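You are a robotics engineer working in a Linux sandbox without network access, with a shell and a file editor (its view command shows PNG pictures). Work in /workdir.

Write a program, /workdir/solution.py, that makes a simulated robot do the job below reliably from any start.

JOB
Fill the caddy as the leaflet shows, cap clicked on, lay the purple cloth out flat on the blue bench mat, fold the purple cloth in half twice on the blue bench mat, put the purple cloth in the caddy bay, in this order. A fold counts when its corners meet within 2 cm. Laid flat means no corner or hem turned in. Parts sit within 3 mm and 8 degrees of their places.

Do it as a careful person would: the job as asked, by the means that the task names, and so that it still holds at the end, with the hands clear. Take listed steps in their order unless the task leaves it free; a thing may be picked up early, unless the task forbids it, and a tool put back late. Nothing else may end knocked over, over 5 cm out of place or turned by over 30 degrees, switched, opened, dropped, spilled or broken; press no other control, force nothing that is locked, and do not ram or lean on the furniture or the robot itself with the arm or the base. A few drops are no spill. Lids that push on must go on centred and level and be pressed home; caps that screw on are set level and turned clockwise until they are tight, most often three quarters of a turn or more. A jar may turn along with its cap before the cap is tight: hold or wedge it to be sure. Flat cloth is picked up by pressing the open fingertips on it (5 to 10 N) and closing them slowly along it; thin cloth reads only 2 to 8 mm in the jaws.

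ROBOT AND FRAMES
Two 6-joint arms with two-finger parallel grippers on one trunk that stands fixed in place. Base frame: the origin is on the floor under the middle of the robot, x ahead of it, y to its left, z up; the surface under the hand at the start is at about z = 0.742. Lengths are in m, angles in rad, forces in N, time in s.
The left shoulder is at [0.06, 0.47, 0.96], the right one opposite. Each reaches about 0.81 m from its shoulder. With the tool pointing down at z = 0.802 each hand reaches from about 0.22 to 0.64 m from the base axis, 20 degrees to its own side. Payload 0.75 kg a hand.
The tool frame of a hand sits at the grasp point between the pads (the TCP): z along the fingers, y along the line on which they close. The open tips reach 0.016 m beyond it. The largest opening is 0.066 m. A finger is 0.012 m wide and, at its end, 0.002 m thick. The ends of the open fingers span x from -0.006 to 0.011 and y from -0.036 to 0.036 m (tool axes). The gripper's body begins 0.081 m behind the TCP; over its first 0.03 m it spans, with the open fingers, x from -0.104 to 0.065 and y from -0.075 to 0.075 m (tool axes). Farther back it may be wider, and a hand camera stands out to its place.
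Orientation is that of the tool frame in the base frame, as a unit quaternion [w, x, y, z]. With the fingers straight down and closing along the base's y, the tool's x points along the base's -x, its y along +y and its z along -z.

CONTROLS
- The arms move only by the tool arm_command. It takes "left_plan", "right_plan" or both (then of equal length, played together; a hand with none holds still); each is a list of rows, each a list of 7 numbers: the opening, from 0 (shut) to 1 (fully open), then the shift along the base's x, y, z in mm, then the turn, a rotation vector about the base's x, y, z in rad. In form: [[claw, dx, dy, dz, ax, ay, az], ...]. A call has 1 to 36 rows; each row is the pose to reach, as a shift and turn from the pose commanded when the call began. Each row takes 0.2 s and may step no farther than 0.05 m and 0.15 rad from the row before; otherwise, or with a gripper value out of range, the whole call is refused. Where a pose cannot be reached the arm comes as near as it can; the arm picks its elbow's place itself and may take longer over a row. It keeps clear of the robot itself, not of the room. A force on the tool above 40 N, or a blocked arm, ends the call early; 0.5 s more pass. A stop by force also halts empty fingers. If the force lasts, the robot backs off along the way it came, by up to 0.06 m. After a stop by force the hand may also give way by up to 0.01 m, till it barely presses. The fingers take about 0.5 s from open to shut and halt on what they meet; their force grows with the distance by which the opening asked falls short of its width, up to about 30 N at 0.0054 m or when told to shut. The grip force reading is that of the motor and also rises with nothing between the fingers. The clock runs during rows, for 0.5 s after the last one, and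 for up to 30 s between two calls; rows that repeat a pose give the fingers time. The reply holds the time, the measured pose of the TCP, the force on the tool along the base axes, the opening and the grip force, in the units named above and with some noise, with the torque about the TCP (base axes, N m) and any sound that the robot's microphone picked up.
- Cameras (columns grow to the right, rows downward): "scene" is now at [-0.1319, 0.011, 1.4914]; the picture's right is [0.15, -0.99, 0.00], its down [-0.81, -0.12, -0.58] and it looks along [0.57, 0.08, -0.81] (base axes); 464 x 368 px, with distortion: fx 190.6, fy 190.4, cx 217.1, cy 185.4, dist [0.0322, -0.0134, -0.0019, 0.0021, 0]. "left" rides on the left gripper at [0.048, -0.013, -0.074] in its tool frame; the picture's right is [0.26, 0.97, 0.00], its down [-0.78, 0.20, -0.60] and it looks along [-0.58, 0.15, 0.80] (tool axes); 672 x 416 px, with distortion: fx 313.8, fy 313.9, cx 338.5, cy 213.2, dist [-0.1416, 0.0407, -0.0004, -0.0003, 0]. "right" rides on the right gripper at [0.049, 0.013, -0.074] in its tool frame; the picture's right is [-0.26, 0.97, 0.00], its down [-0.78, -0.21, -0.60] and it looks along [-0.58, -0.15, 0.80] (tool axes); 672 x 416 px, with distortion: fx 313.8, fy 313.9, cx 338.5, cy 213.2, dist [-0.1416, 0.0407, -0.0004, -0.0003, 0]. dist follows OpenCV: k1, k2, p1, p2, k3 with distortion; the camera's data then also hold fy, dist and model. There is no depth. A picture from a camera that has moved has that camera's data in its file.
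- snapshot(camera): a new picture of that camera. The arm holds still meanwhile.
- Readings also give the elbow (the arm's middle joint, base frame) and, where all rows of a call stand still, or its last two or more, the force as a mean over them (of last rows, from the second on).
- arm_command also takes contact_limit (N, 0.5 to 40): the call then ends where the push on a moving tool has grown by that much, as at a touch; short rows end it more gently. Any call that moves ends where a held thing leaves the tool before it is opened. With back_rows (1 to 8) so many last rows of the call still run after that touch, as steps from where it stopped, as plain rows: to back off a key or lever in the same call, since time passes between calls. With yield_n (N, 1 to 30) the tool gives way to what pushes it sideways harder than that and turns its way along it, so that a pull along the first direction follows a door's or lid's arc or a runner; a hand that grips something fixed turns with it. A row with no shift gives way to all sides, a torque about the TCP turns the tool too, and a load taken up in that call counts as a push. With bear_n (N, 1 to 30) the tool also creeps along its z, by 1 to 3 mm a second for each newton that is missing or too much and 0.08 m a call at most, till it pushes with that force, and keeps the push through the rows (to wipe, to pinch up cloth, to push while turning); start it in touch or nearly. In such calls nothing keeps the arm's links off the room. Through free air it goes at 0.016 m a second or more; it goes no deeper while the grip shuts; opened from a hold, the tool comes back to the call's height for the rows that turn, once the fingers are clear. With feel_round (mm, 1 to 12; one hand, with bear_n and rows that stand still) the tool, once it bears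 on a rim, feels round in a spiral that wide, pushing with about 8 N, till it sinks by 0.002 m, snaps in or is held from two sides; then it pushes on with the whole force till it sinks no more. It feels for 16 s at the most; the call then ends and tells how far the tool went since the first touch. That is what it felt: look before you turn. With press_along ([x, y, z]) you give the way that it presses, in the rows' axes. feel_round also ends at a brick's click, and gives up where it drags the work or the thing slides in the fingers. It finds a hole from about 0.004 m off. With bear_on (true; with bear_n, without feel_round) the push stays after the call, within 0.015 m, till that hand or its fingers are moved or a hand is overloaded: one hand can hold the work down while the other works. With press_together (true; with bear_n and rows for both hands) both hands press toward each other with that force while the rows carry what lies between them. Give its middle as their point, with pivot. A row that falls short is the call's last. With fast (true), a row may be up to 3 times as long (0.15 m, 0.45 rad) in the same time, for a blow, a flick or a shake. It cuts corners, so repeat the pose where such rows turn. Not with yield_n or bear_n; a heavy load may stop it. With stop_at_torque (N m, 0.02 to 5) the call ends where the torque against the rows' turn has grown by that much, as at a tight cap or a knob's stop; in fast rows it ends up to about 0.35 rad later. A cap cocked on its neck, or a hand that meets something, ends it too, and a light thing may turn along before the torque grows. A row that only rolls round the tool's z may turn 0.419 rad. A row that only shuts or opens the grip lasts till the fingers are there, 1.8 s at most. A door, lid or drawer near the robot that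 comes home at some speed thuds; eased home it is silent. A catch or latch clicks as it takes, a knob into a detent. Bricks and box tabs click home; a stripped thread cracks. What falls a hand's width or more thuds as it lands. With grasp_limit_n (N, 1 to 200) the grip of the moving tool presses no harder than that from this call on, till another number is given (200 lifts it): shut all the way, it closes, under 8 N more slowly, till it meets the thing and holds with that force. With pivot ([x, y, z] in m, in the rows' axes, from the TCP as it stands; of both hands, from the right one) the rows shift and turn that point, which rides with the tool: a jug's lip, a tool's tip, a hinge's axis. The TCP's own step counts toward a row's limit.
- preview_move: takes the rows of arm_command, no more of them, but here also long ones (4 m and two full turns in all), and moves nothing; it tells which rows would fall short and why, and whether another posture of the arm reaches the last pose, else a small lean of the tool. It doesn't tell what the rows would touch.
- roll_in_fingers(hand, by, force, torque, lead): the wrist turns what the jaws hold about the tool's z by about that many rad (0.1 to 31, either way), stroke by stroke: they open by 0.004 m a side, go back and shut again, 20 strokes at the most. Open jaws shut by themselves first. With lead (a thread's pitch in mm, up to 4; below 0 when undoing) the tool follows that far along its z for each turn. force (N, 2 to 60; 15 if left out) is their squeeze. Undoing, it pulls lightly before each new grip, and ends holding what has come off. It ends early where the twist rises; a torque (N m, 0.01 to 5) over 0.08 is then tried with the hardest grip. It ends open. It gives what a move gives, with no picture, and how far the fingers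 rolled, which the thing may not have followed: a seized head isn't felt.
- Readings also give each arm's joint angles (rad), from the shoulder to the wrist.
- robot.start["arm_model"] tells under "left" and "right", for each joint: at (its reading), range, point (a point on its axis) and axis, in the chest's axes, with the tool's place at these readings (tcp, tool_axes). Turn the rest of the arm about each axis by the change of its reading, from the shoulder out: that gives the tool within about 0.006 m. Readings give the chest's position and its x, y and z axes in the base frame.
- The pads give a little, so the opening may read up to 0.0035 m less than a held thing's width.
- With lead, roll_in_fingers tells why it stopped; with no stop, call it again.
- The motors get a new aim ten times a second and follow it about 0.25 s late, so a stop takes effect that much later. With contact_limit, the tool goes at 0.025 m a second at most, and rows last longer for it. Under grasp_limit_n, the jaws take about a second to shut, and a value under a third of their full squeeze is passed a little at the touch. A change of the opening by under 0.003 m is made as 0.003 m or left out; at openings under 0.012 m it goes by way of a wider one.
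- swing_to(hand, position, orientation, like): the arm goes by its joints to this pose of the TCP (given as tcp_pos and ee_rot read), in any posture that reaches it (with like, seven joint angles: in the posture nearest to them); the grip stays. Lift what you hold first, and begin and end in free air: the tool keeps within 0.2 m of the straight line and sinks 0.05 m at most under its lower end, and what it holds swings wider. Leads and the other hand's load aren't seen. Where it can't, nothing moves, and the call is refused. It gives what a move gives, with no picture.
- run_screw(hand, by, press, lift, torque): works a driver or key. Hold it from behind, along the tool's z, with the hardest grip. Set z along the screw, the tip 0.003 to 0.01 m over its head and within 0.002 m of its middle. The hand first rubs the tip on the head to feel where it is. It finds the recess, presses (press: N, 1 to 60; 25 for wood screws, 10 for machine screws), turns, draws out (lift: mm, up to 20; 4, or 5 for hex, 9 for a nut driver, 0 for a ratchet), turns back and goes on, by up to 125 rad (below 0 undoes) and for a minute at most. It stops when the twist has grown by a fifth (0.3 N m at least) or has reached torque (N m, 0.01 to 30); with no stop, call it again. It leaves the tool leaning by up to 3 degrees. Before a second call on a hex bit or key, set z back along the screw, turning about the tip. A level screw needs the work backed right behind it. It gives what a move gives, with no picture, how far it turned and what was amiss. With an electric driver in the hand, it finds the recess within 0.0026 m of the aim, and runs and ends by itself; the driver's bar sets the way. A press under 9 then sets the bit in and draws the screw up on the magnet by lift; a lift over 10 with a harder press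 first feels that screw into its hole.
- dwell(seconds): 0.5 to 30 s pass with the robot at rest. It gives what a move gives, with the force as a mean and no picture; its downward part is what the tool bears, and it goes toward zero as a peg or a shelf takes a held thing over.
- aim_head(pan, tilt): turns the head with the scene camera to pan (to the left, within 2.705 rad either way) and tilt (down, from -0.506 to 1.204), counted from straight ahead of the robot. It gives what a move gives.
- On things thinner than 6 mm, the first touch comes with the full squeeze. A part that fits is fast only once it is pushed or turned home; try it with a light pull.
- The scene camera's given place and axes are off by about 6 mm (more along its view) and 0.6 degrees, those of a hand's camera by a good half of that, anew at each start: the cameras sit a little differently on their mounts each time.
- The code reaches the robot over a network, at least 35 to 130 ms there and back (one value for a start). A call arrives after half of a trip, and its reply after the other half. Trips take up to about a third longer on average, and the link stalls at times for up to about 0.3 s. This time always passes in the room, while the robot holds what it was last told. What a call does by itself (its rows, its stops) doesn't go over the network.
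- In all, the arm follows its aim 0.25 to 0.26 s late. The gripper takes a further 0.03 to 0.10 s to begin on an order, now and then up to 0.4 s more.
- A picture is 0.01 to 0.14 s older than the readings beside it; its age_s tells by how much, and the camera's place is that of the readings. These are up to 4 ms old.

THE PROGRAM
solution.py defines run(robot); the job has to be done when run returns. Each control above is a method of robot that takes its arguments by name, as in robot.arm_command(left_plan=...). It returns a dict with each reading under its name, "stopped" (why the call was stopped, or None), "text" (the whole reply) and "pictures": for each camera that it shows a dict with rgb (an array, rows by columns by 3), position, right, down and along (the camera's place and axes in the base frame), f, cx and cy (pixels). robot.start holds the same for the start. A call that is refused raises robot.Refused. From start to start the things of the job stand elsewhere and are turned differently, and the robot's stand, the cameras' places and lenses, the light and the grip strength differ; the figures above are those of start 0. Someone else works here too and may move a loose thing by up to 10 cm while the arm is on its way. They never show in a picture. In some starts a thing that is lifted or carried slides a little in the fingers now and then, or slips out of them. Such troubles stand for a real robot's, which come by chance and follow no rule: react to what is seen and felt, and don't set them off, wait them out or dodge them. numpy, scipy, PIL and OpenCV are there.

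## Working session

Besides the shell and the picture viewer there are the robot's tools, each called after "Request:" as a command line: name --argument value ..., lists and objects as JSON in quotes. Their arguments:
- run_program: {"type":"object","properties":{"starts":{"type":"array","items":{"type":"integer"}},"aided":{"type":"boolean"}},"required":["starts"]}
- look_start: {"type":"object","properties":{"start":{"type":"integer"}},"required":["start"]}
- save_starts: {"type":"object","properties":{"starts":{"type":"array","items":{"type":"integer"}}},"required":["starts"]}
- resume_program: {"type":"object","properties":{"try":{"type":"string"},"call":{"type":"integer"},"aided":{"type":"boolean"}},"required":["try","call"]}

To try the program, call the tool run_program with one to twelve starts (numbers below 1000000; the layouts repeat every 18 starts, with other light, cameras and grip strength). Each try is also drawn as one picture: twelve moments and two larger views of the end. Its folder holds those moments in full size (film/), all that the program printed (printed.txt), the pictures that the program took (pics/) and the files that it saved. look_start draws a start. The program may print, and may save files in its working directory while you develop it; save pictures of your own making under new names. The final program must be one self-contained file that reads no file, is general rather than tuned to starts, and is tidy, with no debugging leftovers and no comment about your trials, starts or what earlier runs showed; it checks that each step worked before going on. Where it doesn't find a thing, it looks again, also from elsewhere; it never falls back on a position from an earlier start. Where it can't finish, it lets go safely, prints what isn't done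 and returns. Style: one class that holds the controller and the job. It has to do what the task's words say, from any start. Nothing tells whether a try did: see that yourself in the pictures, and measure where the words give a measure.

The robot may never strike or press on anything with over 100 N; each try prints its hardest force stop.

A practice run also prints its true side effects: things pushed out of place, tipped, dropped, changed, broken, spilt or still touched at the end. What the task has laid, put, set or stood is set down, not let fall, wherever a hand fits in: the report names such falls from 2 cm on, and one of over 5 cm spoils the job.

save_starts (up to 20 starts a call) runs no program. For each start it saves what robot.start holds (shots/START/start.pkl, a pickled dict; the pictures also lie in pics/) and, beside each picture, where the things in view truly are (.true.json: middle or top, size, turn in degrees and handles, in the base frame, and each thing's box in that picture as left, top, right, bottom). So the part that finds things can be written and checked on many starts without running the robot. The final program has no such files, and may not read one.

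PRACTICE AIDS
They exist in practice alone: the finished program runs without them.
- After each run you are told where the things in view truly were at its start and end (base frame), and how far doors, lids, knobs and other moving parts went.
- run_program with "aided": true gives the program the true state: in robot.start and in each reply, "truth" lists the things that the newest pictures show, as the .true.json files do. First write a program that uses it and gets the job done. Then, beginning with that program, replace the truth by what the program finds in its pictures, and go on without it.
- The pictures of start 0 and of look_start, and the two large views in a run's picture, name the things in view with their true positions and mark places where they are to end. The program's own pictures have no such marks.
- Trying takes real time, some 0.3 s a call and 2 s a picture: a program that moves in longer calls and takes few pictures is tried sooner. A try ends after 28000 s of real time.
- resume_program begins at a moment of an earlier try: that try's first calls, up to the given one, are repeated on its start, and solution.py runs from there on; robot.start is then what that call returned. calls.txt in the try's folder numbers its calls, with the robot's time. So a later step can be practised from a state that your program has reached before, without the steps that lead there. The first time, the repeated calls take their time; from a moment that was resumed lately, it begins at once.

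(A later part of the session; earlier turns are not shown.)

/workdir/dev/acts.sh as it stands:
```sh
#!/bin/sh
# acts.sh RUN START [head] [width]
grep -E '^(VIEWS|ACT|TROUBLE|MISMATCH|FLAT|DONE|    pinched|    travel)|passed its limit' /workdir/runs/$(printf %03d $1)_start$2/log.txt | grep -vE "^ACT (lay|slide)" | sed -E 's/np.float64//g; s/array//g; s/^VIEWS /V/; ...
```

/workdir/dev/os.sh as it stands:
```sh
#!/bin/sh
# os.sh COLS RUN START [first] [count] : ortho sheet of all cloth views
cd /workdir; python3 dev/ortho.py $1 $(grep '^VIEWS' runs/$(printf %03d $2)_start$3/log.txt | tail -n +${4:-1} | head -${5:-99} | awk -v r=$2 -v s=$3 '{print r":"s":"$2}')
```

```bash
cd /workdir && wc -l src/*.py solution.py && cat dev/mk.sh && cat dev/e45.py && cat src/90_job.py
```

```text
   297 src/10_geom.py
   279 src/20_vision.py
   102 src/30_cloth_vision.py
   328 src/40_robot.py
   414 src/50_parts.py
   240 src/60_cloth.py
   143 src/70_spread.py
   122 src/80_fold.py
    40 src/85_stow.py
    44 src/90_job.py
  2110 solution.py
  4119 total
#!/bin/sh
cd /workdir; cat src/*.py dev/rec.py dev/cl.py dev/$1.py > solution.py; python3 -m py_compile solution.py && echo built
def main(r):
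    job=CaddyJob(r); r.job=job
    job.survey(); job.survey_left()
    try: job.put_cloth_away()
    except Trouble as t: print('TROUBLE final',t)
    job.withdraw(); mism(job,'end')

    # ------------------------------------------------------------ the job

    def put_cloth_away(self):
        """Lay the cloth flat, fold it twice and stow it; after a mishap, begin again with laying it flat."""
        for _ in range(1):
            corners = self.lay_flat()
            print('DONE flat',(np.linalg.norm(truec(self)-np.roll(truec(self),1,0),axis=1)*1000).round(),((truec(self)[:,2]-BENCH)*1000).round(),self.robot.truth['purple cloth'].get('lies_open'))
            try:
                near, along = self.folding_place()
                self.fold_once(corners, near, along)
                return self.stow(self.fold_again(near, along))
            except Trouble as trouble:
                print('TROUBLE',trouble)
                self.put_down()
        raise Trouble("the cloth could not be folded and stowed")

    def withdraw(self):
        """Set down whatever the hands hold and take them clear."""
        if self.held:
            self.set_aside()
        self.put_down()
        for side in SIDES:
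            self.park(side)

    def work(self):
        """Do the steps in their order; where one fails, let go and tell what is not done."""
        steps = [("finding the things", self.survey)]
        steps += [(f"putting the {name} in its place", partial(self.fit_in, name)) for name in ("bottle", "cap", "tube", "brush")]
        steps += [("finding the cloth", self.survey_left), ("laying flat, folding and stowing the cloth", self.put_cloth_away)]
        try:
            while steps:
                steps[0][1]()
                steps.pop(0)
        except (Trouble, self.robot.Refused) as trouble:
            print(f"Not done: {'; '.join(label for label, _ in steps)} ({trouble})")
        try:
            self.withdraw()
        except (Trouble, self.robot.Refused) as trouble:
            print(f"Not done: taking the hands clear ({trouble})")


def run(robot):
    CaddyJob(robot).work()
```

Request:
run_program --starts '[2]' --aided true

```text
start 2: the program ran to its end; ended at 401 s after 162 calls; force stops 0; side effects: none; picture: runs/118_start2/film.png
truly, at the start (base frame, m): screen cleaner bottle middle [0.667, -0.368, 0.791], turned 75.0 degrees; swab tube middle [0.611, -0.435, 0.784], turned -158.0 degrees; dust brush middle [0.513, -0.465, 0.793], turned -114.0 degrees; spray cap middle [0.558, -0.4, 0.756], turned -14.0 degrees; purple cloth middle [0.383, 0.35, 0.755], its own corners [[0.433, 0.407, 0.746], [0.349, 0.379, 0.741], [0.28, 0.267, 0.741], [0.485, 0.322, 0.741]], 26% lying open; blue bench mat top [0.455, -0.15, 0.742], turned -90.0 degrees; caddy bay top [0.301, -0.335, 0.746], turned -90.0 degrees; cleaning caddy middle [0.335, -0.335, 0.757], turned -90.0 degrees; leaflet middle [0.657, -0.084, 0.875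], turned -105.0 degrees
truly, at the end (base frame, m): screen cleaner bottle middle [0.667, -0.368, 0.791], turned 75.0 degrees; swab tube middle [0.611, -0.435, 0.784], turned -158.0 degrees; dust brush middle [0.513, -0.465, 0.793], turned -114.0 degrees; spray cap middle [0.558, -0.4, 0.756], turned -14.0 degrees; purple cloth middle [0.302, -0.332, 0.761], its own corners [[0.361, -0.269, 0.747], [0.371, -0.254, 0.747], [0.378, -0.254, 0.749], [0.346, -0.277, 0.747]], 23% lying open; blue bench mat top [0.455, -0.15, 0.742], turned -90.0 degrees; caddy bay top [0.301, -0.335, 0.746], turned -90.0 degrees; red scrap tray middle [0.38, 0.57, 0.754], turned -90.0 degrees; cleaning caddy middle [0.335, -0.335, 0.757], turned -90.0 degrees; back cover middle [0.385, -0.755, 0.748], turned -95.0 degrees; slim battery middle [0.53, -0.665, 0.756], turned -90.0 degrees; grey bumper middle [0.313, 0.795, 0.771], turned -90.0 degrees; phone bezel middle [0.38, 0.795, 0.77], turned -90.0 degrees; cracked display middle [0.38, 0.795, 0.768], turned -90.0 degrees; rugged phone body middle [0.38, 0.795, 0.763], turned -90.0 degrees; orange bumper middle [0.446, 0.795, 0.771], turned -90.0 degrees
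```

```bash
cd /workdir && sh dev/acts.sh 118 2 99 110; sh dev/os.sh 4 118 2
```

```text
V25,27 a0.25 t0.26|skip|skip|skip|DRAG [(2,4)]|p [.22]|tilt [-0.029] [[11,-13,-7]]
V43,45 a0.47 t0.48|HANG out 0.89 [(2,4),(3,6)]|p [.24,.26]|tilt [-0.045,-0.038] [[15,13,1],[-11,5,-1]]
V69,71 a0.95 t0.94|t[296 288 244 284] [1 2 4 1]|FLAT? [303 293 288 273.] [1 1 4 1.]|HANG in 1.43 [(0,5),(1,3)]|p [.26,.24]|tilt [-0.048,-0.048] [[15,-15,0],[15,11,0]]
V93,95 a1.01 t1.0|t[297 298 296 295] [1 2 1 1]|FLAT? [298 299 298 299.] [2 1 2 3.]|DONE flat [297 298 296 295.] [1 2 1 1.] 1.0|p [.24,.24]|M half 0.302 0.134 0.53 [6,17,292,294,294,296] z [3,22,18,1]|p .44|stayed 0.0 0.65 .44 
V133,135 a0.27 t0.26|M packet [5,13,16,17,19,19] z [3,12,18,1]|packet [159 159 152 146.] [8 5 2 6.]|p .26
V159,161 a0.23 t0.23|M stowed -0.011 0.23 [7,17,18,23,34,39] z [5,5,7,5]|M end [7,17,18,23,34,39] z [5,5,7,5]|
```

View /workdir/pics/a.png

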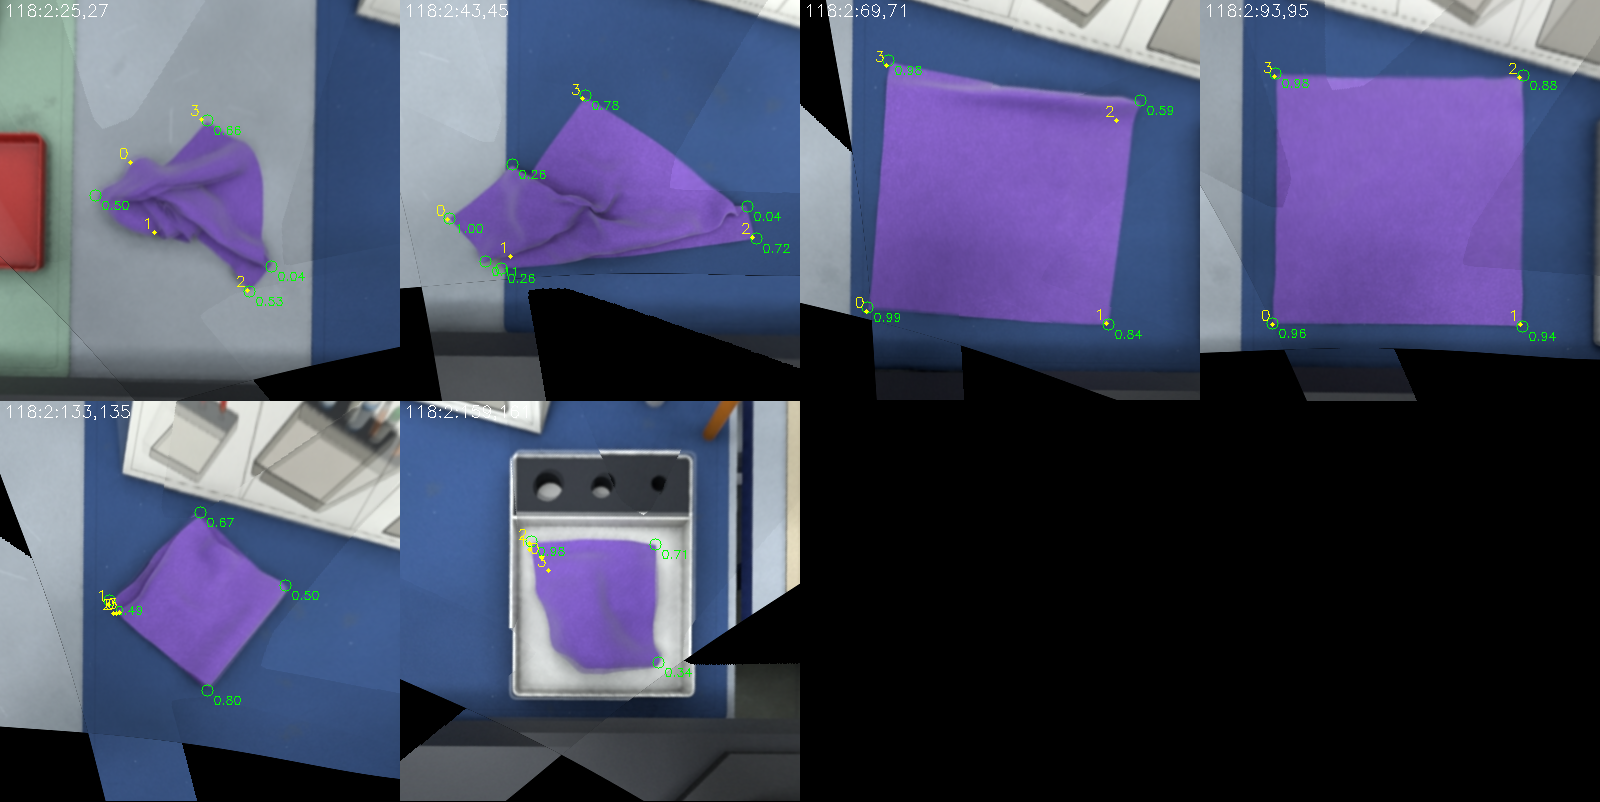

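```bash
cd /workdir && cp -r src old/src15 && cat src/80_fold.py src/85_stow.py
```

```text
    # ------------------------------------------------------------ folding

    def folding_place(self):
        """Where the cloth folded once suits both hands best: the near end of its open hem, and that hem's direction."""
        angle, x, y = (grid.ravel() for grid in np.meshgrid(
            np.arange(0.1, 1.3, 0.05), np.arange(0.2, 0.4, 0.005), np.arange(-0.2, 0.2, 0.005)))
        along, across = np.c_[np.sin(angle), np.cos(angle)], np.c_[np.cos(angle), -np.sin(angle)]

        def spot(far, wide):
            return np.c_[x, y] + (far * along + wide * across) * CLOTH / 2

        def reach(side, far, wide):
            return np.linalg.norm(spot(far, wide) - self.arms[side].points[0][:2], axis=1)
        margins = [x - 0.245, 0.61 - reach("left", 0.1, 0.1), 0.69 - reach("left", 1.9, 0.95),
                   0.725 - reach("right", 1.85, 0.95), 0.67 - reach("right", 1.5, 0.85),
                   self.from_leaflet(spot(2, 1)) - 0.005, self.from_leaflet(spot(2.4, 0.5)),
                   np.linalg.norm(spot(0, 1.5) - self.parts["bottle"][:2, 3], axis=1) - 0.09]
        for far in (0, 1, 2):
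            margins += [0.012 - outside(self.landmark("mat"), MAT_HALF, spot(far, wide)) for wide in (0, 1)]
            margins += [outside(self.landmark("caddy"), CADDY_HALF, spot(far / 2, 1)) - 0.025]
        best = np.argmin(np.exp(-np.array(margins) / 0.008).sum(0) + 0.5 * (angle - 0.9) ** 2)
        return spot(0, 0)[best], along[best]

    def aim_at_middle(self, side, touch, hem):
        """Go over a hem's middle and correct the touch by a close look at the hem and its ends."""
        middle, along = hem.mean(0), unit(hem[1] - hem[0])
        self.hover(side, touch, height=0.075)
        outline = self.close_up(side, middle, 0.19)
        offsets = outline.points[outline.seen] - middle
        ends = [offsets[np.linalg.norm(offsets + middle - end, axis=1) < 0.04] @ along for end in hem]
        slide = (np.percentile(ends[0], 20) + np.percentile(ends[1], 80)) / 2 if min(map(len, ends)) > 25 else 0.0
        nearest = offsets[np.argmin(np.linalg.norm(offsets, axis=1))]
        print('ACT slide',round(slide*1000,1),[len(e) for e in ends])
        touch.pose = shifted(touch.pose, (*(nearest + (slide - nearest @ along) * along), 0))

    def fold_once(self, corners, near, along):
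        """Lift the sheet by the middles of its side hems and lay it down doubled; the right hand keeps its hold."""
        hems = {"left": corners[:2], "right": corners[2:]}
        inward = {side: unit((hems[OTHER[side]] - hems[side]).sum(0)) for side in SIDES}
        touches = self.handiest({side: self.touches(side, hems[side].mean(0) + 0.014 * inward[side], heading_of(inward[side]), flips=[0])
                                 for side in SIDES})
        for side in SIDES:
            self.aim_at_middle(side, touches[side], hems[side])
        half = np.linalg.norm(carry(touches["left"].pose, TIP) - carry(touches["right"].pose, TIP)) / 2
        across, centre, yaw, end_yaw = -leftward(along), corners.mean(0), heading_of(inward["left"]), heading_of(-along)
        end = near + CLOTH / 2 * along + (CLOTH / 2 - 0.012) * across
        stations = [self.between_hands(centre + share * (end - 0.185 * across - centre), 0.16 - 0.015 * share, yaw + share * (end_yaw - yaw), half)
                    for share in np.linspace(0, 1, 4)]
        stations += [self.between_hands(end - back * across, height, end_yaw, half, lead)
                     for back, height, lead in ((0.18, 0.135, 0), (0.11, 0.107, 0), (0.035, 0.04, -0.3), (0, 0.018, -0.3))]
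        paths = self.plan(stations)
        self.pinch({side: touch.pose for side, touch in touches.items()})
        self.bring(paths)
        self.cloth = near + CLOTH / 2 * (along + across / 2)
        self.release(["left"])
        self.lift(["left"])

    def open_corner(self, outline, place, along, across):
        """The outermost corner of the layers near a place, whose hems run from it in these two directions."""
        points = outline.points[outline.seen & (np.linalg.norm(outline.points - place, axis=1) < 0.045)]
        if len(points) < 12:
            raise Trouble("a corner of the folded cloth is not in its place")
        return sum(direction * np.percentile(points @ direction, 8) for direction in (along, across))

    def take_corners(self, near, along):
        """Scoop up both layers at their near corner; where the lower one stays, set the upper one back from it and try again."""
        across, heading = -leftward(along), heading_of(along)
        bite = INSET * across + (PINCH / 2 - OVERHANG) * along
        ways = self.handiest({"left": self.touches("left", near + bite, heading - np.pi / 2, PINCH / 2 * along),
                              "right": self.holds("right", self.tips("right"), heading - 0.3, -0.6 * across, 80)})
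        self.bring({"right": [ways["right"].pose]})
        for _ in range(4):
            self.hover("left", ways["left"])
            outline = self.close_up("left", near + INSET * across)
            edge = outline.points[outline.seen & (np.linalg.norm(outline.points - near - INSET * across, axis=1) < 0.03)]
            near = near + along * np.percentile((edge - near) @ along, 10)
            ways["left"].place = near + bite
            patch = lattice(above(near + (INSET - 0.03) * across, 0.002), (*(0.03 * along), 0), (*(0.03 * across), 0), spacing=0.002)
            if self.scoop_layers("left", ways["left"], along, patch, 0.032):
                return
        raise Trouble("the lower layer's corner does not come up")

    def fold_again(self, near, along):
        """Carry the near end of the doubled cloth over to its far end: its crease in the right hand, its corners in the left."""
        across, crease, views = -leftward(along), self.tips("right")[:2], []
        for corner in (near + CLOTH * along, near):
            self.travel("left", self.viewpoint("left", ring(corner, 0.06), np.arange(-1.2, 1.3, 0.4)), grip=1.0)
            views.append(self.look("left"))
        outline = cloth_outline(views)
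        if outline is None:
            raise Trouble("the folded cloth is not to be seen")
        near, far = self.open_corner(outline, near, along, across), self.open_corner(outline, near + CLOTH * along, -along, across)
        length, along = np.linalg.norm(far - near), unit(far - near)
        across, heading = -leftward(along), heading_of(along)
        mism(self,f'half {length:.3f} {(crease[:2]-near)@across:.3f} {outline.area/CLOTH**2:.2f}')
        self.take_corners(near, along)
        start = self.tips("left")[:2]

        def over(*steps):
            ends = far + INSET * across - 0.028 * along, crease + along * ((far - crease) @ along - 0.023)
            return self.plan([{
                "left": self.holds("left", above(start + share * (ends[0] - start), height), heading - np.pi / 2,
                                   0.3 * across - 0.64 * max(2 * share - 1, -0.2) * along),
                "right": self.holds("right", above(crease + share * (ends[1] - crease), height + 0.006),
                                    heading - np.pi * min(share + 0.04, 1), -0.45 * across, 80)} for share, height in steps])
        self.bring(over((0.3, 0.085), (0.5, 0.10), (0.7, 0.08), (0.9, 0.04), (1, 0.018)))
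        self.cloth = far + CLOTH / 4 * (across - along)
        self.release(SIDES, 0.3)
        self.move({side: [shifted(self.tool(side), UP * 0.02 - 0.04 * self.tool(side)[:3, 2])] for side in SIDES}, step=0.015)
        return along

    def find_packet(self, along):
        """The corners of the twice folded cloth, anticlockwise from its open one."""
        outline = self.find_cloth()
        corners = quadrangle(outline, heading_of(along))
        sides = np.linalg.norm(corners - np.roll(corners, 1, 0), axis=1)
        mism(self,'packet'); uv(self,along,-leftward(along),corners[0])
        print('ACT packet',(sides*1000).round(),(cKDTree(outline.points).query(corners)[0]*1000).round())
        if np.abs(sides - CLOTH / 2 - 0.004).max() > 0.02 or outside(self.landmark("mat"), MAT_HALF, corners).max() > 0.035:
            raise Trouble("the cloth is not neatly folded")
        return corners

    # ------------------------------------------------------------ stowing

    def bay(self):
        """The frame of the middle of the caddy's bay."""
        return self.landmark("caddy") @ frame((BAY_MIDDLE, 0, 0))

    def take_packet(self, along):
        """Scoop up the packet at the middle of its first crease; returns the hand's heading."""
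        for gap in (0.038, 0.046, 0.054):
            corners = self.find_packet(along)
            along = unit(corners[3] - corners[2])
            middle, inward, heading = corners[2:].mean(0), leftward(along), heading_of(along)
            touch = self.handiest({"right": self.touches("right", middle + (gap / 2 - OVERHANG) * inward, heading,
                                                         gap / 2 * inward, gap, [0])})["right"]
            self.park("left")
            self.hover("right", touch, gap)
            touch.place = touch.place + (self.edge_near("right", middle) - middle) @ inward * inward
            if self.scoop("right", touch, inward):
                return heading
        raise Trouble("the packet does not come up whole")

    def stow(self, along):
        """Let the packet hang, stand it in the bay, lay it over without dragging and see that it lies within the walls."""
        heading, bay = self.take_packet(along), self.bay()
        start, middle, yaw = self.tips("right")[:2], bay[:2, 3], heading_of(bay[:2, 0]) - 0.22
        end, back = carry(bay, (0.008, -0.056, 0))[:2], leftward(bearing(yaw))
        stations = [self.holds("right", above(start + share * (end + 0.12 * back - start), height), heading + share * (yaw - heading), 0 * back)
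                    for share, height in ((0, 0.12), (0.1, 0.19), (0.5, 0.19), (1, 0.19))]
        stations += [self.holds("right", above(end + short * back, height), yaw, trail * back) for short, height, trail in
                     ((0.117, 0.15, 0.1), (0.094, 0.125, 0.25), (0.06, 0.095, 0.4), (0.025, 0.058, 0.5), (0.007, 0.033, 0.5), (0, 0.02, 0.45))]
        self.cloth = middle
        self.bring(self.plan([{"right": ways} for ways in stations]))
        self.release(["right"], 0.3)
        self.go("right", shifted(self.tool("right"), UP * 0.03 - 0.06 * self.tool("right")[:3, 2]), step=0.015)
        outline = self.find_cloth()
        beyond = outside(self.bay(), (BAY_HALF, BAY_HALF), outline.points)
        mism(self,f'stowed {beyond.max():.3f} {outline.area/CLOTH**2:.2f}'); uv(self,*bay[:2,:2].T,middle)
        if np.mean(beyond > 0.008) > 0.08 or outline.area < 0.2 * CLOTH ** 2:
            raise Trouble("the cloth does not lie folded in the bay")
```

```bash
cd /workdir && cat src/60_cloth.py
```

```text
    # ------------------------------------------------------------ seeing the cloth

    def survey_left(self):
        """Learn how the left arm truly stands."""
        mat = self.landmark("mat")
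        sights = [(carry(mat, (-0.22, 0.3, 0)), (-0.6, -0.3)), (carry(mat, (-0.02, 0.3, 0)), (0.3, 0.6)),
                  (carry(mat, (-0.15, -0.05, 0)), (0.2, 0.5)), (self.landmark("caddy")[:3, 3], (-0.4, 0, 0.4))]
        self.park("right")
        self.calibrate("left", [self.viewpoint("left", ring(point, 0.1), swings) for point, swings in sights])

    def viewpoint(self, side, points, swings):
        """The pose from which the hand's camera sees most of these points on the bench, and steeply."""
        arm, points = self.arms[side], np.c_[points, np.full(len(points), BENCH)]
        lens = self.make_view(side, arm.first_picture)
        clear = cv2.erode(finger_mask(lens, arm.mount, OPENING, 4), np.ones((21, 21), np.uint8), borderValue=0)
        centre, options = (points.min(0) + points.max(0)) / 2, []
        for swing, lean, rise, height in product(swings, np.arange(-0.3, 0.85, 0.1), (0.1, 0.3), (0.27, 0.33, 0.39)):
            camera = tool_pose((0, 0, 0), self.heading(side, centre) + swing, lean) @ arm.mount
            ray = camera[:3, :3] @ (0, -rise, 1)
            camera = frame(centre + ray * height / ray[2], camera[:3, :3])
            past_trunk = points[:, 0] + (camera[0, 3] - points[:, 0]) * (TRUNK_TOP - BENCH) / height > TRUNK_FRONT + 0.015
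            shown = sample(clear, project(lens, points, camera)) * past_trunk
            options.append((shown.mean() - 0.4 * np.linalg.norm(ray[:2] / ray[2]), camera @ np.linalg.inv(arm.mount)))
        obstacles = self.obstacles(arm=OTHER[side])
        for _, pose in sorted(options, key=lambda option: -option[0]):
            if self.reaches(side, pose) and self.clearance(obstacles, hand_points(OPENING), [pose]) > 0.025:
                return pose
        raise Trouble("there is no way to look at the cloth")

    def view_cloth(self, side, centre):
        """Take pictures of the cloth from above until its whole outline is seen."""
        views, wanted = [], ring(centre, 0.16)
        self.park(OTHER[side])
        for swings in ((-0.7, -0.4), (0.4, 0.7), *[np.arange(-1.2, 1.3, 0.4)] * 2):
            self.travel(side, self.viewpoint(side, wanted, swings), grip=1.0)
            views.append(self.look(side))
            outline = cloth_outline(views)
            if outline is None or (len(views) > 1 and outline.seen.mean() > 0.99):
                break
            unseen = outline.points[~outline.seen]
            wanted = np.vstack([outline.points[::8 if len(views) == 1 else 40], unseen, unseen + 0.03 * unit(unseen - outline.centre)])
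        seen_cloth(self, views, outline)
        return outline

    def find_cloth(self):
        """The cloth's outline: looked for where it was last, then with the head, then all over the bench."""
        for place in (self.cloth, None, (0.35, 0.0), (0.4, 0.3), (0.4, -0.3)):
            if place is None:
                for side in SIDES:
                    self.park(side)
                glimpse = cloth_outline([self.snapshot("scene")], cell=0.003)
                place = glimpse and glimpse.centre
            outline = None if place is None else self.view_cloth("left" if place[1] > -0.12 else "right", np.array(place))
            if outline:
                self.cloth = outline.centre
                return outline
        raise Trouble("the cloth is nowhere to be seen")

    def close_up(self, side, place, reach=0.12):
        """The cloth's outline round a place, from close by and as the arm's readings place it."""
        view = self.look(side)
        view.pose = self.tool(side) @ self.arms[side].mount
        outline = cloth_outline([view], place - reach, place + reach, 0.001)
        if outline is None or np.linalg.norm(outline.points[outline.seen] - place, axis=1).min(initial=1) > 0.025:
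            raise Trouble("the cloth is not where it was")
        return outline

    def edge_near(self, side, place):
        """The point of the cloth's edge that is nearest to a place."""
        outline = self.close_up(side, place)
        points = outline.points[outline.seen]
        return points[np.argmin(np.linalg.norm(points - place, axis=1))]

    # ------------------------------------------------------------ handling the cloth

    def tips(self, side):
        return carry(self.tool(side), TIP)

    def touches(self, side, place, heading, stroke=(0, 0), gap=PINCH, flips=(0, 1)):
        """The ways to set the fingertips on a place, closing across a heading, and draw them along; the handiest first."""
        obstacles, points, found = self.obstacles(), hand_points(gap), []
        for flip, lean in product(flips, np.arange(-0.6, 0.65, 0.1)):
            pose = hold_pose(above(place, 0.002), heading, flip, lean)
            way = [shifted(pose, lift) for lift in (UP * 0.07, UP * 0.004, (*stroke, 0.004), (*stroke, 0.07))]
            room = self.clearance(obstacles, points, way, 0.035) if self.reaches(side, *way) else 0
            if room > 0.003:
                cost = abs(lean - 0.1 * (-1) ** flip) + 0.15 * abs(posture(self.arms[side], pose)[5]) + 2 * ramp(room, 0.011, 0.003)
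                found.append(SimpleNamespace(pose=pose, place=place, heading=heading, flip=flip, lean=lean, cost=cost))
        return sorted(found, key=lambda touch: touch.cost)

    def holds(self, side, point, heading, aim, count=40):
        """The ways to hold cloth at a point, first those where the fingers slant most nearly by a level vector."""
        obstacles, points, found = self.obstacles(), hand_points(0.01), []
        wanted = np.arcsin([bearing(heading)[:2] @ aim, cross(bearing(heading), aim)])
        for cost, lean, tilt in sorted((np.abs(slant - wanted) @ (1, 1.5), *slant)
                                       for slant in product(np.arange(-0.7, 0.75, 0.1), repeat=2)):
            pose = hold_pose(point, heading, self.arms[side].flip, lean, tilt)
            if self.reaches(side, pose) and self.clearance(obstacles, points, [shifted(pose, UP * 0.01)]) > 0.012:
                found.append(SimpleNamespace(pose=pose, cost=cost))
                if len(found) == count:
                    break
        return found

    @staticmethod
    def handiest(options):
        """The handiest of each hand's ways that leave room between the hands."""
        points = hand_points(PINCH)
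        for ways in sorted(product(*options.values()), key=lambda ways: sum(way.cost for way in ways)):
            hands = [carry(way.pose, points) for way in ways]
            if len(hands) == 1 or cKDTree(hands[0]).query(hands[1], distance_upper_bound=HAND_ROOM)[0].min() > HAND_ROOM:
                return dict(zip(options, ways))
        raise Trouble("the hands cannot get there")

    def between_hands(self, centre, height, yaw, half, lead=0.0):
        """The ways to hold cloth taut along a yaw, from left to right, with the fingers slanting to its left by lead."""
        along = bearing(yaw)[:2]
        return {side: self.holds(side, above(centre - sign * half * along, height), yaw + (sign < 0) * np.pi,
                                 0.15 * sign * along + lead * leftward(along)) for side, sign in zip(SIDES, (1, -1))}

    def plan(self, stations):
        """Each hand's path through stations, from the ways to be at each."""
        stations = [self.handiest(options) for options in stations]
        return {side: [station[side].pose for station in stations] for side in stations[0]}

    def bring(self, paths, step=0.015, free=True):
        """Carry the cloth along paths, going on after a harmless stop, and check that the fingers still hold it."""
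        for _ in range(3):
            done = self.move(paths, step, free=free)
            if min(self.gap(side) for side in paths) < 0.0008 or "force" in (self.reading["stopped"] or ""):
                break
            misses = np.max([[np.linalg.norm((self.tool(side) - pose)[:3, 3]) for pose in path] for side, path in paths.items()], 0)
            if done or misses[-1] < 0.015:
                return
            paths = {side: path[min(np.argmin(misses) + 1, len(path) - 1):] for side, path in paths.items()}
        raise Trouble("the cloth was not carried all the way")

    def hover(self, side, touch, gap=PINCH, height=0.06):
        self.arms[side].flip = touch.flip
        self.travel(side, shifted(touch.pose, UP * height), grip=gap / OPENING)

    def bear(self, changes, grips=None, force=6, **options):
        """Keep the fingertips pressed down through rows of shifts and turns about them."""
        commands = {}
        for side, rows in changes.items():
            arm = self.arms[side]
            tips = chain(arm, arm.command)[0] @ frame(TIP)
            commands[side] = [joint_angles(arm, nudge(tips, row) @ frame(-TIP), arm.command)[0] for row in rows]
        return self.send(commands, grips, bear_n=force, press_along=[0, 0, -1], **options)

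    def press(self, poses, force=6):
        """Set the fingertips down and press them on the cloth, each pair as level as its pose asks."""
        self.move({side: [shifted(pose, UP * 0.015)] for side, pose in poses.items()}, step=0.015)
        self.move({side: [shifted(pose, UP * -0.007)] for side, pose in poses.items()}, step=0.006, free=False)
        print('     down',[((self.tool(side)-pose)[:3,3]*1000).round(1) for side,pose in poses.items()])
        if max(np.linalg.norm((self.tool(side) - pose)[:3, 3]) for side, pose in poses.items()) > 0.02:
            raise Trouble("the fingers did not get down to the cloth")
        self.bear({side: np.zeros((4, 6)) for side in poses}, force=force)
        for _ in range(3):
            errors = {side: self.tool(side)[2, 1] - pose[2, 1] for side, pose in poses.items() if self.gap(side) > 0.02}
            turns = {side: np.cross(UP, self.tool(side)[:3, 1]) * (error + 0.004 * np.sign(error))
                     for side, error in errors.items() if abs(error) > 0.007}
            if turns:
                self.bear({side: [np.r_[0, 0, 0, change]] * 3 for side, change in turns.items()}, force=force)

    def lift(self, sides, height=0.07):
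        self.move({side: [shifted(self.tool(side), UP * height)] for side in sides}, step=0.015)

    def pinch(self, poses):
        """Press the open fingertips on the cloth, close them slowly along it and lift it; an empty hand tries again, tilted."""
        for force, tilt in ((6, 0), (8, 0.035), (8, -0.035)):
            if tilt:
                self.move({side: [shifted(pose, UP * 0.03)] for side, pose in poses.items()}, grips=dict.fromkeys(poses, PINCH / OPENING))
            self.press({side: tilted(pose, tilt) for side, pose in poses.items()}, force)
            for _ in range(4):
                gaps = {side: self.gap(side) for side in poses}
                count = int(max(gaps.values()) / 0.0045) + 1
                grips = {side: np.r_[np.linspace(gap / OPENING, 0, count + 1)[1:], 0] for side, gap in gaps.items()}
                if self.bear({side: np.zeros((count + 1, 6)) for side in poses}, grips, force):
                    break
            self.lift(poses, 0.03)
            print('    pinched',[self.gap(side) for side in poses])
            poses = {side: pose for side, pose in poses.items() if self.gap(side) < 0.001}
            if not poses:
                return
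        raise Trouble("the pinch took no cloth")

    def scoop(self, side, touch, inward):
        """Pin the cloth with one fingertip, sweep its edge up against that with the other, and lift it; False if none is held."""
        tilt = 0.06 * np.sign(cross(bearing(touch.heading), inward))
        self.press({side: hold_pose(above(touch.place, 0.003), touch.heading, touch.flip, touch.lean, tilt)}, 7)
        inward = np.r_[inward, 0]

        def pin():
            return self.tips(side) @ inward + self.gap(side) / 2
        anchor, lead = pin(), 0.010
        for _ in range(12):
            gap = self.gap(side)
            gaps = gap - np.array([0, 1, 1, 1]) * (0.007 if gap > 0.0195 else gap)
            shifts = lead + (gap - gaps[-1]) * np.array([0, 0.4, 0.5, 0.5])
            done = self.bear({side: np.outer(shifts, np.r_[inward, 0, 0, 0])}, {side: gaps / OPENING}, 7)
            slip = anchor - pin()
            print('     pin',round(-slip*1000,1),self.gap(side))
            lead = slip * (1.2 if slip > 0 else 0.7) + 0.010 * (not done)
            if done and gaps[-1] == 0 and (self.reading[side + "_finger_force"] > 17 or self.gap(side) < 0.0005):
                break
        self.go(side, shifted(self.tool(side), UP * 0.025 + inward * 0.008), step=0.015)
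        print('    pinched scoop',self.gap(side))
        return self.gap(side) >= 0.001

    def scoop_layers(self, side, touch, inward, patch, setback):
        """Scoop up all layers at an edge; if one stays on a patch of the mat, set the others down farther in and say False."""
        if not self.scoop(side, touch, inward):
            return False
        self.bring({side: [shifted(self.tool(side), (*(0.025 * inward), 0.025))]})
        view = self.look(side)
        pixels = project(view, patch, self.tool(side) @ self.arms[side].mount)
        shown = sample(view.clear, pixels)
        stayed = shown @ sample(view.maps["purple"], pixels) / (shown.sum() + 1)
        print('ACT stayed',round(stayed,2),round(shown.mean(),2),self.gap(side),rel(self,side,range(4),inward))
        if stayed > 0.15:
            self.go(side, shifted(self.tool(side), above(touch.place + setback * inward, 0.008) - self.tips(side)), step=0.015)
            self.release([side])
            self.lift([side], 0.04)
        return stayed <= 0.15

    def release(self, sides, opening=0.45):
        self.send({side: [self.arms[side].command] * 4 for side in sides}, dict.fromkeys(sides, np.arange(1, 5) / 4 * opening))

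    def put_down(self):
        """Lower any cloth that the hands hold, clear of the trunk, let go of it and rise."""
        holding = [side for side in SIDES if 0.0008 < self.gap(side) < 0.016]
        if holding:
            x, _, z = np.min([self.tips(side) for side in holding], 0)
            shift = (np.clip(0.33 - x, 0, max(z - BENCH - 0.035, 0)), 0, min(BENCH + 0.035 - z, 0))
            self.move({side: [shifted(self.tool(side), shift)] for side in holding}, step=0.02, contact_limit=15)
            self.release(holding)
        low = [side for side in SIDES if self.tips(side)[2] < BENCH + 0.06]
        if low:
            self.lift(low)
```

```bash
cd /workdir && cat dev/cl.py | head -70; grep -n -i "uv\|half\|stayed\|M packet" runs/118_start2/log.txt | cut -c1-220; ls dev/e*.py | tr '\n' ' '; ls old
```

```text
def truec(job):
    return np.array(job.robot.truth['purple cloth']['own_corners'])
def seen_cloth(job,views,o):
    r=job.robot; t=r.truth.get('purple cloth',{})
    print('VIEWS',','.join(map(str,[k for k,x in enumerate(r.log) if x[0]=='snapshot'][-len(views):])),'area',o and round(o.area/CLOTH**2,2),'true',t.get('lies_open'),'seen',o and round(o.seen.mean(),2))
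def report(job,what,cs):
    if 'purple cloth' not in job.robot.truth: return print('ACT',what)
    C=truec(job)[:,:2]; print('ACT',what,[(int(np.argmin(np.linalg.norm(C-c.point,axis=1))),round(np.linalg.norm(C-c.point,axis=1).min()*1000)) for c in cs])
def mism(job,label=''):
    if 'purple cloth' not in job.robot.truth: return
    C=truec(job); D=sorted(round(float(np.linalg.norm(C[i]-C[j])*1000)) for i in range(4) for j in range(i)); print('MISMATCH',label,D,'z',((C[:,2]-BENCH)*1000).round().astype(int).tolist())
def uv(job,u,v,o): print('   uv',[(round((c[:2]-o)@u*1000),round((c[:2]-o)@v*1000),round((c[2]-BENCH)*1000)) for c in truec(job)])
def rel(job,side,cs,u):
    C=truec(job); t=job.tips(side); return [[round(1000*v) for v in ((C[c,:2]-t[:2])@u,(C[c,:2]-t[:2])@leftward(u),C[c,2]-t[2])] for c in cs]
def scoop2(self,side,touch,inward,final,force=7,tilt=0.06,keep=0.0):
    inward=np.r_[inward,0]; tilt=tilt*np.sign(cross(bearing(touch.heading),inward))
    self.press({side:hold_pose(above(touch.place,0.003),touch.heading,touch.flip,touch.lean,tilt)},force)
    pin=lambda: self.tips(side)@inward+self.gap(side)/2
    anchor,lead=pin(),0.010; tr=[]
    for _ in range(9):
        gap=self.gap(side); last=gap<0.0195
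        gaps=gap-np.array([0,1,1,1])*(0.007 if not last else gap-final)
        shifts=lead+(gap-gaps[-1])*np.array([0,0.4,0.5,0.5])*(1-keep*last)
        done=self.bear({side:np.outer(shifts,np.r_[inward,0,0,0])},{side:gaps/OPENING},force)
        slip=anchor-pin(); lead=slip*(1.2 if slip>0 else 0.7)+0.010*(not done); tr.append(round(-slip*1000))
        if done and last: break
    return tr
NAMES={'bottle':'screen cleaner bottle','tube':'swab tube','brush':'dust brush','cap':'spray cap'}
def tparts(r,label=''):
    c=r.truth['cleaning caddy']; P=flat_frame((*c['centre'][:2],np.radians(c['yaw']+90))); out=[]
    for n,k in NAMES.items():
        if k not in r.truth: continue
        t=r.truth[k]; l=carry(np.linalg.inv(P),t['centre']); s=SOCKETS['bottle' if n=='cap' else n]
        out.append(f"{n} {((l-(s[0],s[1],0))*1000).round().astype(int).tolist()} t{t['tilt']}")
    print('TRUE',label,'caddy',c['centre'][:2],c['yaw'],'bel',(r.job.belief[33:36]*1000).round(),*out)
def which(r,cands):
    def last(run,s,k): return next(x[2] for x in pickle.load(open(f'/workdir/runs/{run:03d}_start{s}/log.pkl','rb'))[k::-1] if 'right_tcp_pos' in x[2])
    c=min(cands,key=lambda c: sum(abs(np.array(r.start[h+'_tcp_pos'])-last(*c[:3])[h+'_tcp_pos']).sum() for h in SIDES))
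    job=resumed(r,*c[:3]); job.take_reading(r.start)
    for k,v in dict(mistaken=[],head_error=np.zeros(3),last_hem=np.zeros(2)).items(): job.__dict__.setdefault(k,v)
    return job
def hand_uv(job,label,yaw):
    t=job.tips('right'); u=bearing(yaw)[:2]; print('ACT',label,[(round((c[:2]-t[:2])@u*1000),round((c[:2]-t[:2])@leftward(u)*1000),round((c[2]-BENCH)*1000)) for c in truec(job)])
173:MISMATCH half 0.302 0.134 0.53 [6, 17, 292, 294, 294, 296] z [3, 22, 18, 1]
197:ACT stayed 0.0 0.65 0.0044 [[240, 55, -43], [-17, 37, 10], [-15, 37, -1], [240, 49, -44]]
210:   uv [(-16, 1, 3), (-2, 3, 12), (-13, -2, 18), (-18, 5, 1)]
256:   uv [(61, 70, 5), (71, 85, 5), (78, 85, 7), (46, 61, 5)]
dev/e1.py dev/e10.py dev/e11.py dev/e12.py dev/e13.py dev/e14.py dev/e15.py dev/e16.py dev/e17.py dev/e18.py dev/e19.py dev/e2.py dev/e20.py dev/e21.py dev/e22.py dev/e23.py dev/e24.py dev/e25.py dev/e26.py dev/e27.py dev/e28.py dev/e29.py dev/e3.py dev/e30.py dev/e31.py dev/e32.py dev/e33.py dev/e34.py dev/e35.py dev/e36.py dev/e37.py dev/e38.py dev/e4.py dev/e40.py dev/e41.py dev/e42.py dev/e43.py dev/e44.py dev/e45.py dev/e46.py dev/e47.py dev/e48.py dev/e49.py dev/e5.py dev/e50.py dev/e50x.py dev/e51.py dev/e52.py dev/e52x.py dev/e53.py dev/e54.py dev/e55.py dev/e56.py dev/e57.py dev/e6.py dev/e60.py dev/e61.py dev/e62.py dev/e63.py dev/e64.py dev/e64x.py dev/e7.py dev/e8.py dev/e9.py dev/ed.py 80_middle_lift.py
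cl7.py
press_corner.py
smooth_out.py
smooth_out2.py
src10
src11
src12
src13
src14
src15
src7
src8
src9
```

```bash
cd /workdir && sed -n 128,150p runs/118_start2/calls.txt | cut -c1-120; for f in dev/e5[0-9].py dev/e6*.py; do echo "$f: $(grep -c . $f) $(grep -i -m2 'spine\|stow\|wall' $f | cut -c1-150 | tr '\n' '|')"; done
```

```text
128 318.4 s arm_command
129 320.2 s arm_command
130 322.1 s arm_command
131 329.8 s arm_command
132 334.3 s arm_command
133 334.3 s snapshot
134 338.1 s arm_command
135 338.2 s snapshot
136 343.4 s arm_command
137 348.1 s arm_command
138 348.1 s snapshot
139 350.0 s arm_command
140 351.8 s arm_command
141 353.3 s arm_command
142 354.7 s arm_command
143 356.1 s arm_command
144 357.5 s arm_command
145 359.4 s arm_command
146 360.8 s arm_command
147 362.2 s arm_command
148 363.6 s arm_command
149 365.0 s arm_command
150 366.4 s arm_command
dev/e50.py: 8 
dev/e51.py: 4 
dev/e52.py: 14 
dev/e53.py: 10 
dev/e54.py: 8 
dev/e55.py: 21     touch = self.handiest({"right": self.touches("right", middle + (STOW / 2 - OVERHANG) * inward, heading, STOW / 2 * inward, STOW, [0])})["right"]|    self.hover("right", touch, STOW)|
dev/e56.py: 25     job.travel('right',job.viewpoint('right',ring(bay,0.1),(-0.4,0,0.4)),grip=1.0); job.look('right'); mism(job,'stowed')|
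dev/e57.py: 13 
dev/e6.py: 10 
dev/e60.py: 10 
dev/e61.py: 6     job.stow(along)|
dev/e62.py: 9 
dev/e63.py: 7 
dev/e64.py: 34     mism(self,'stowed'); uv(self,ahead,aside,middle)|
dev/e64x.py: 28     mism(self,'stowed'); uv(self,ahead,aside,middle)|
```

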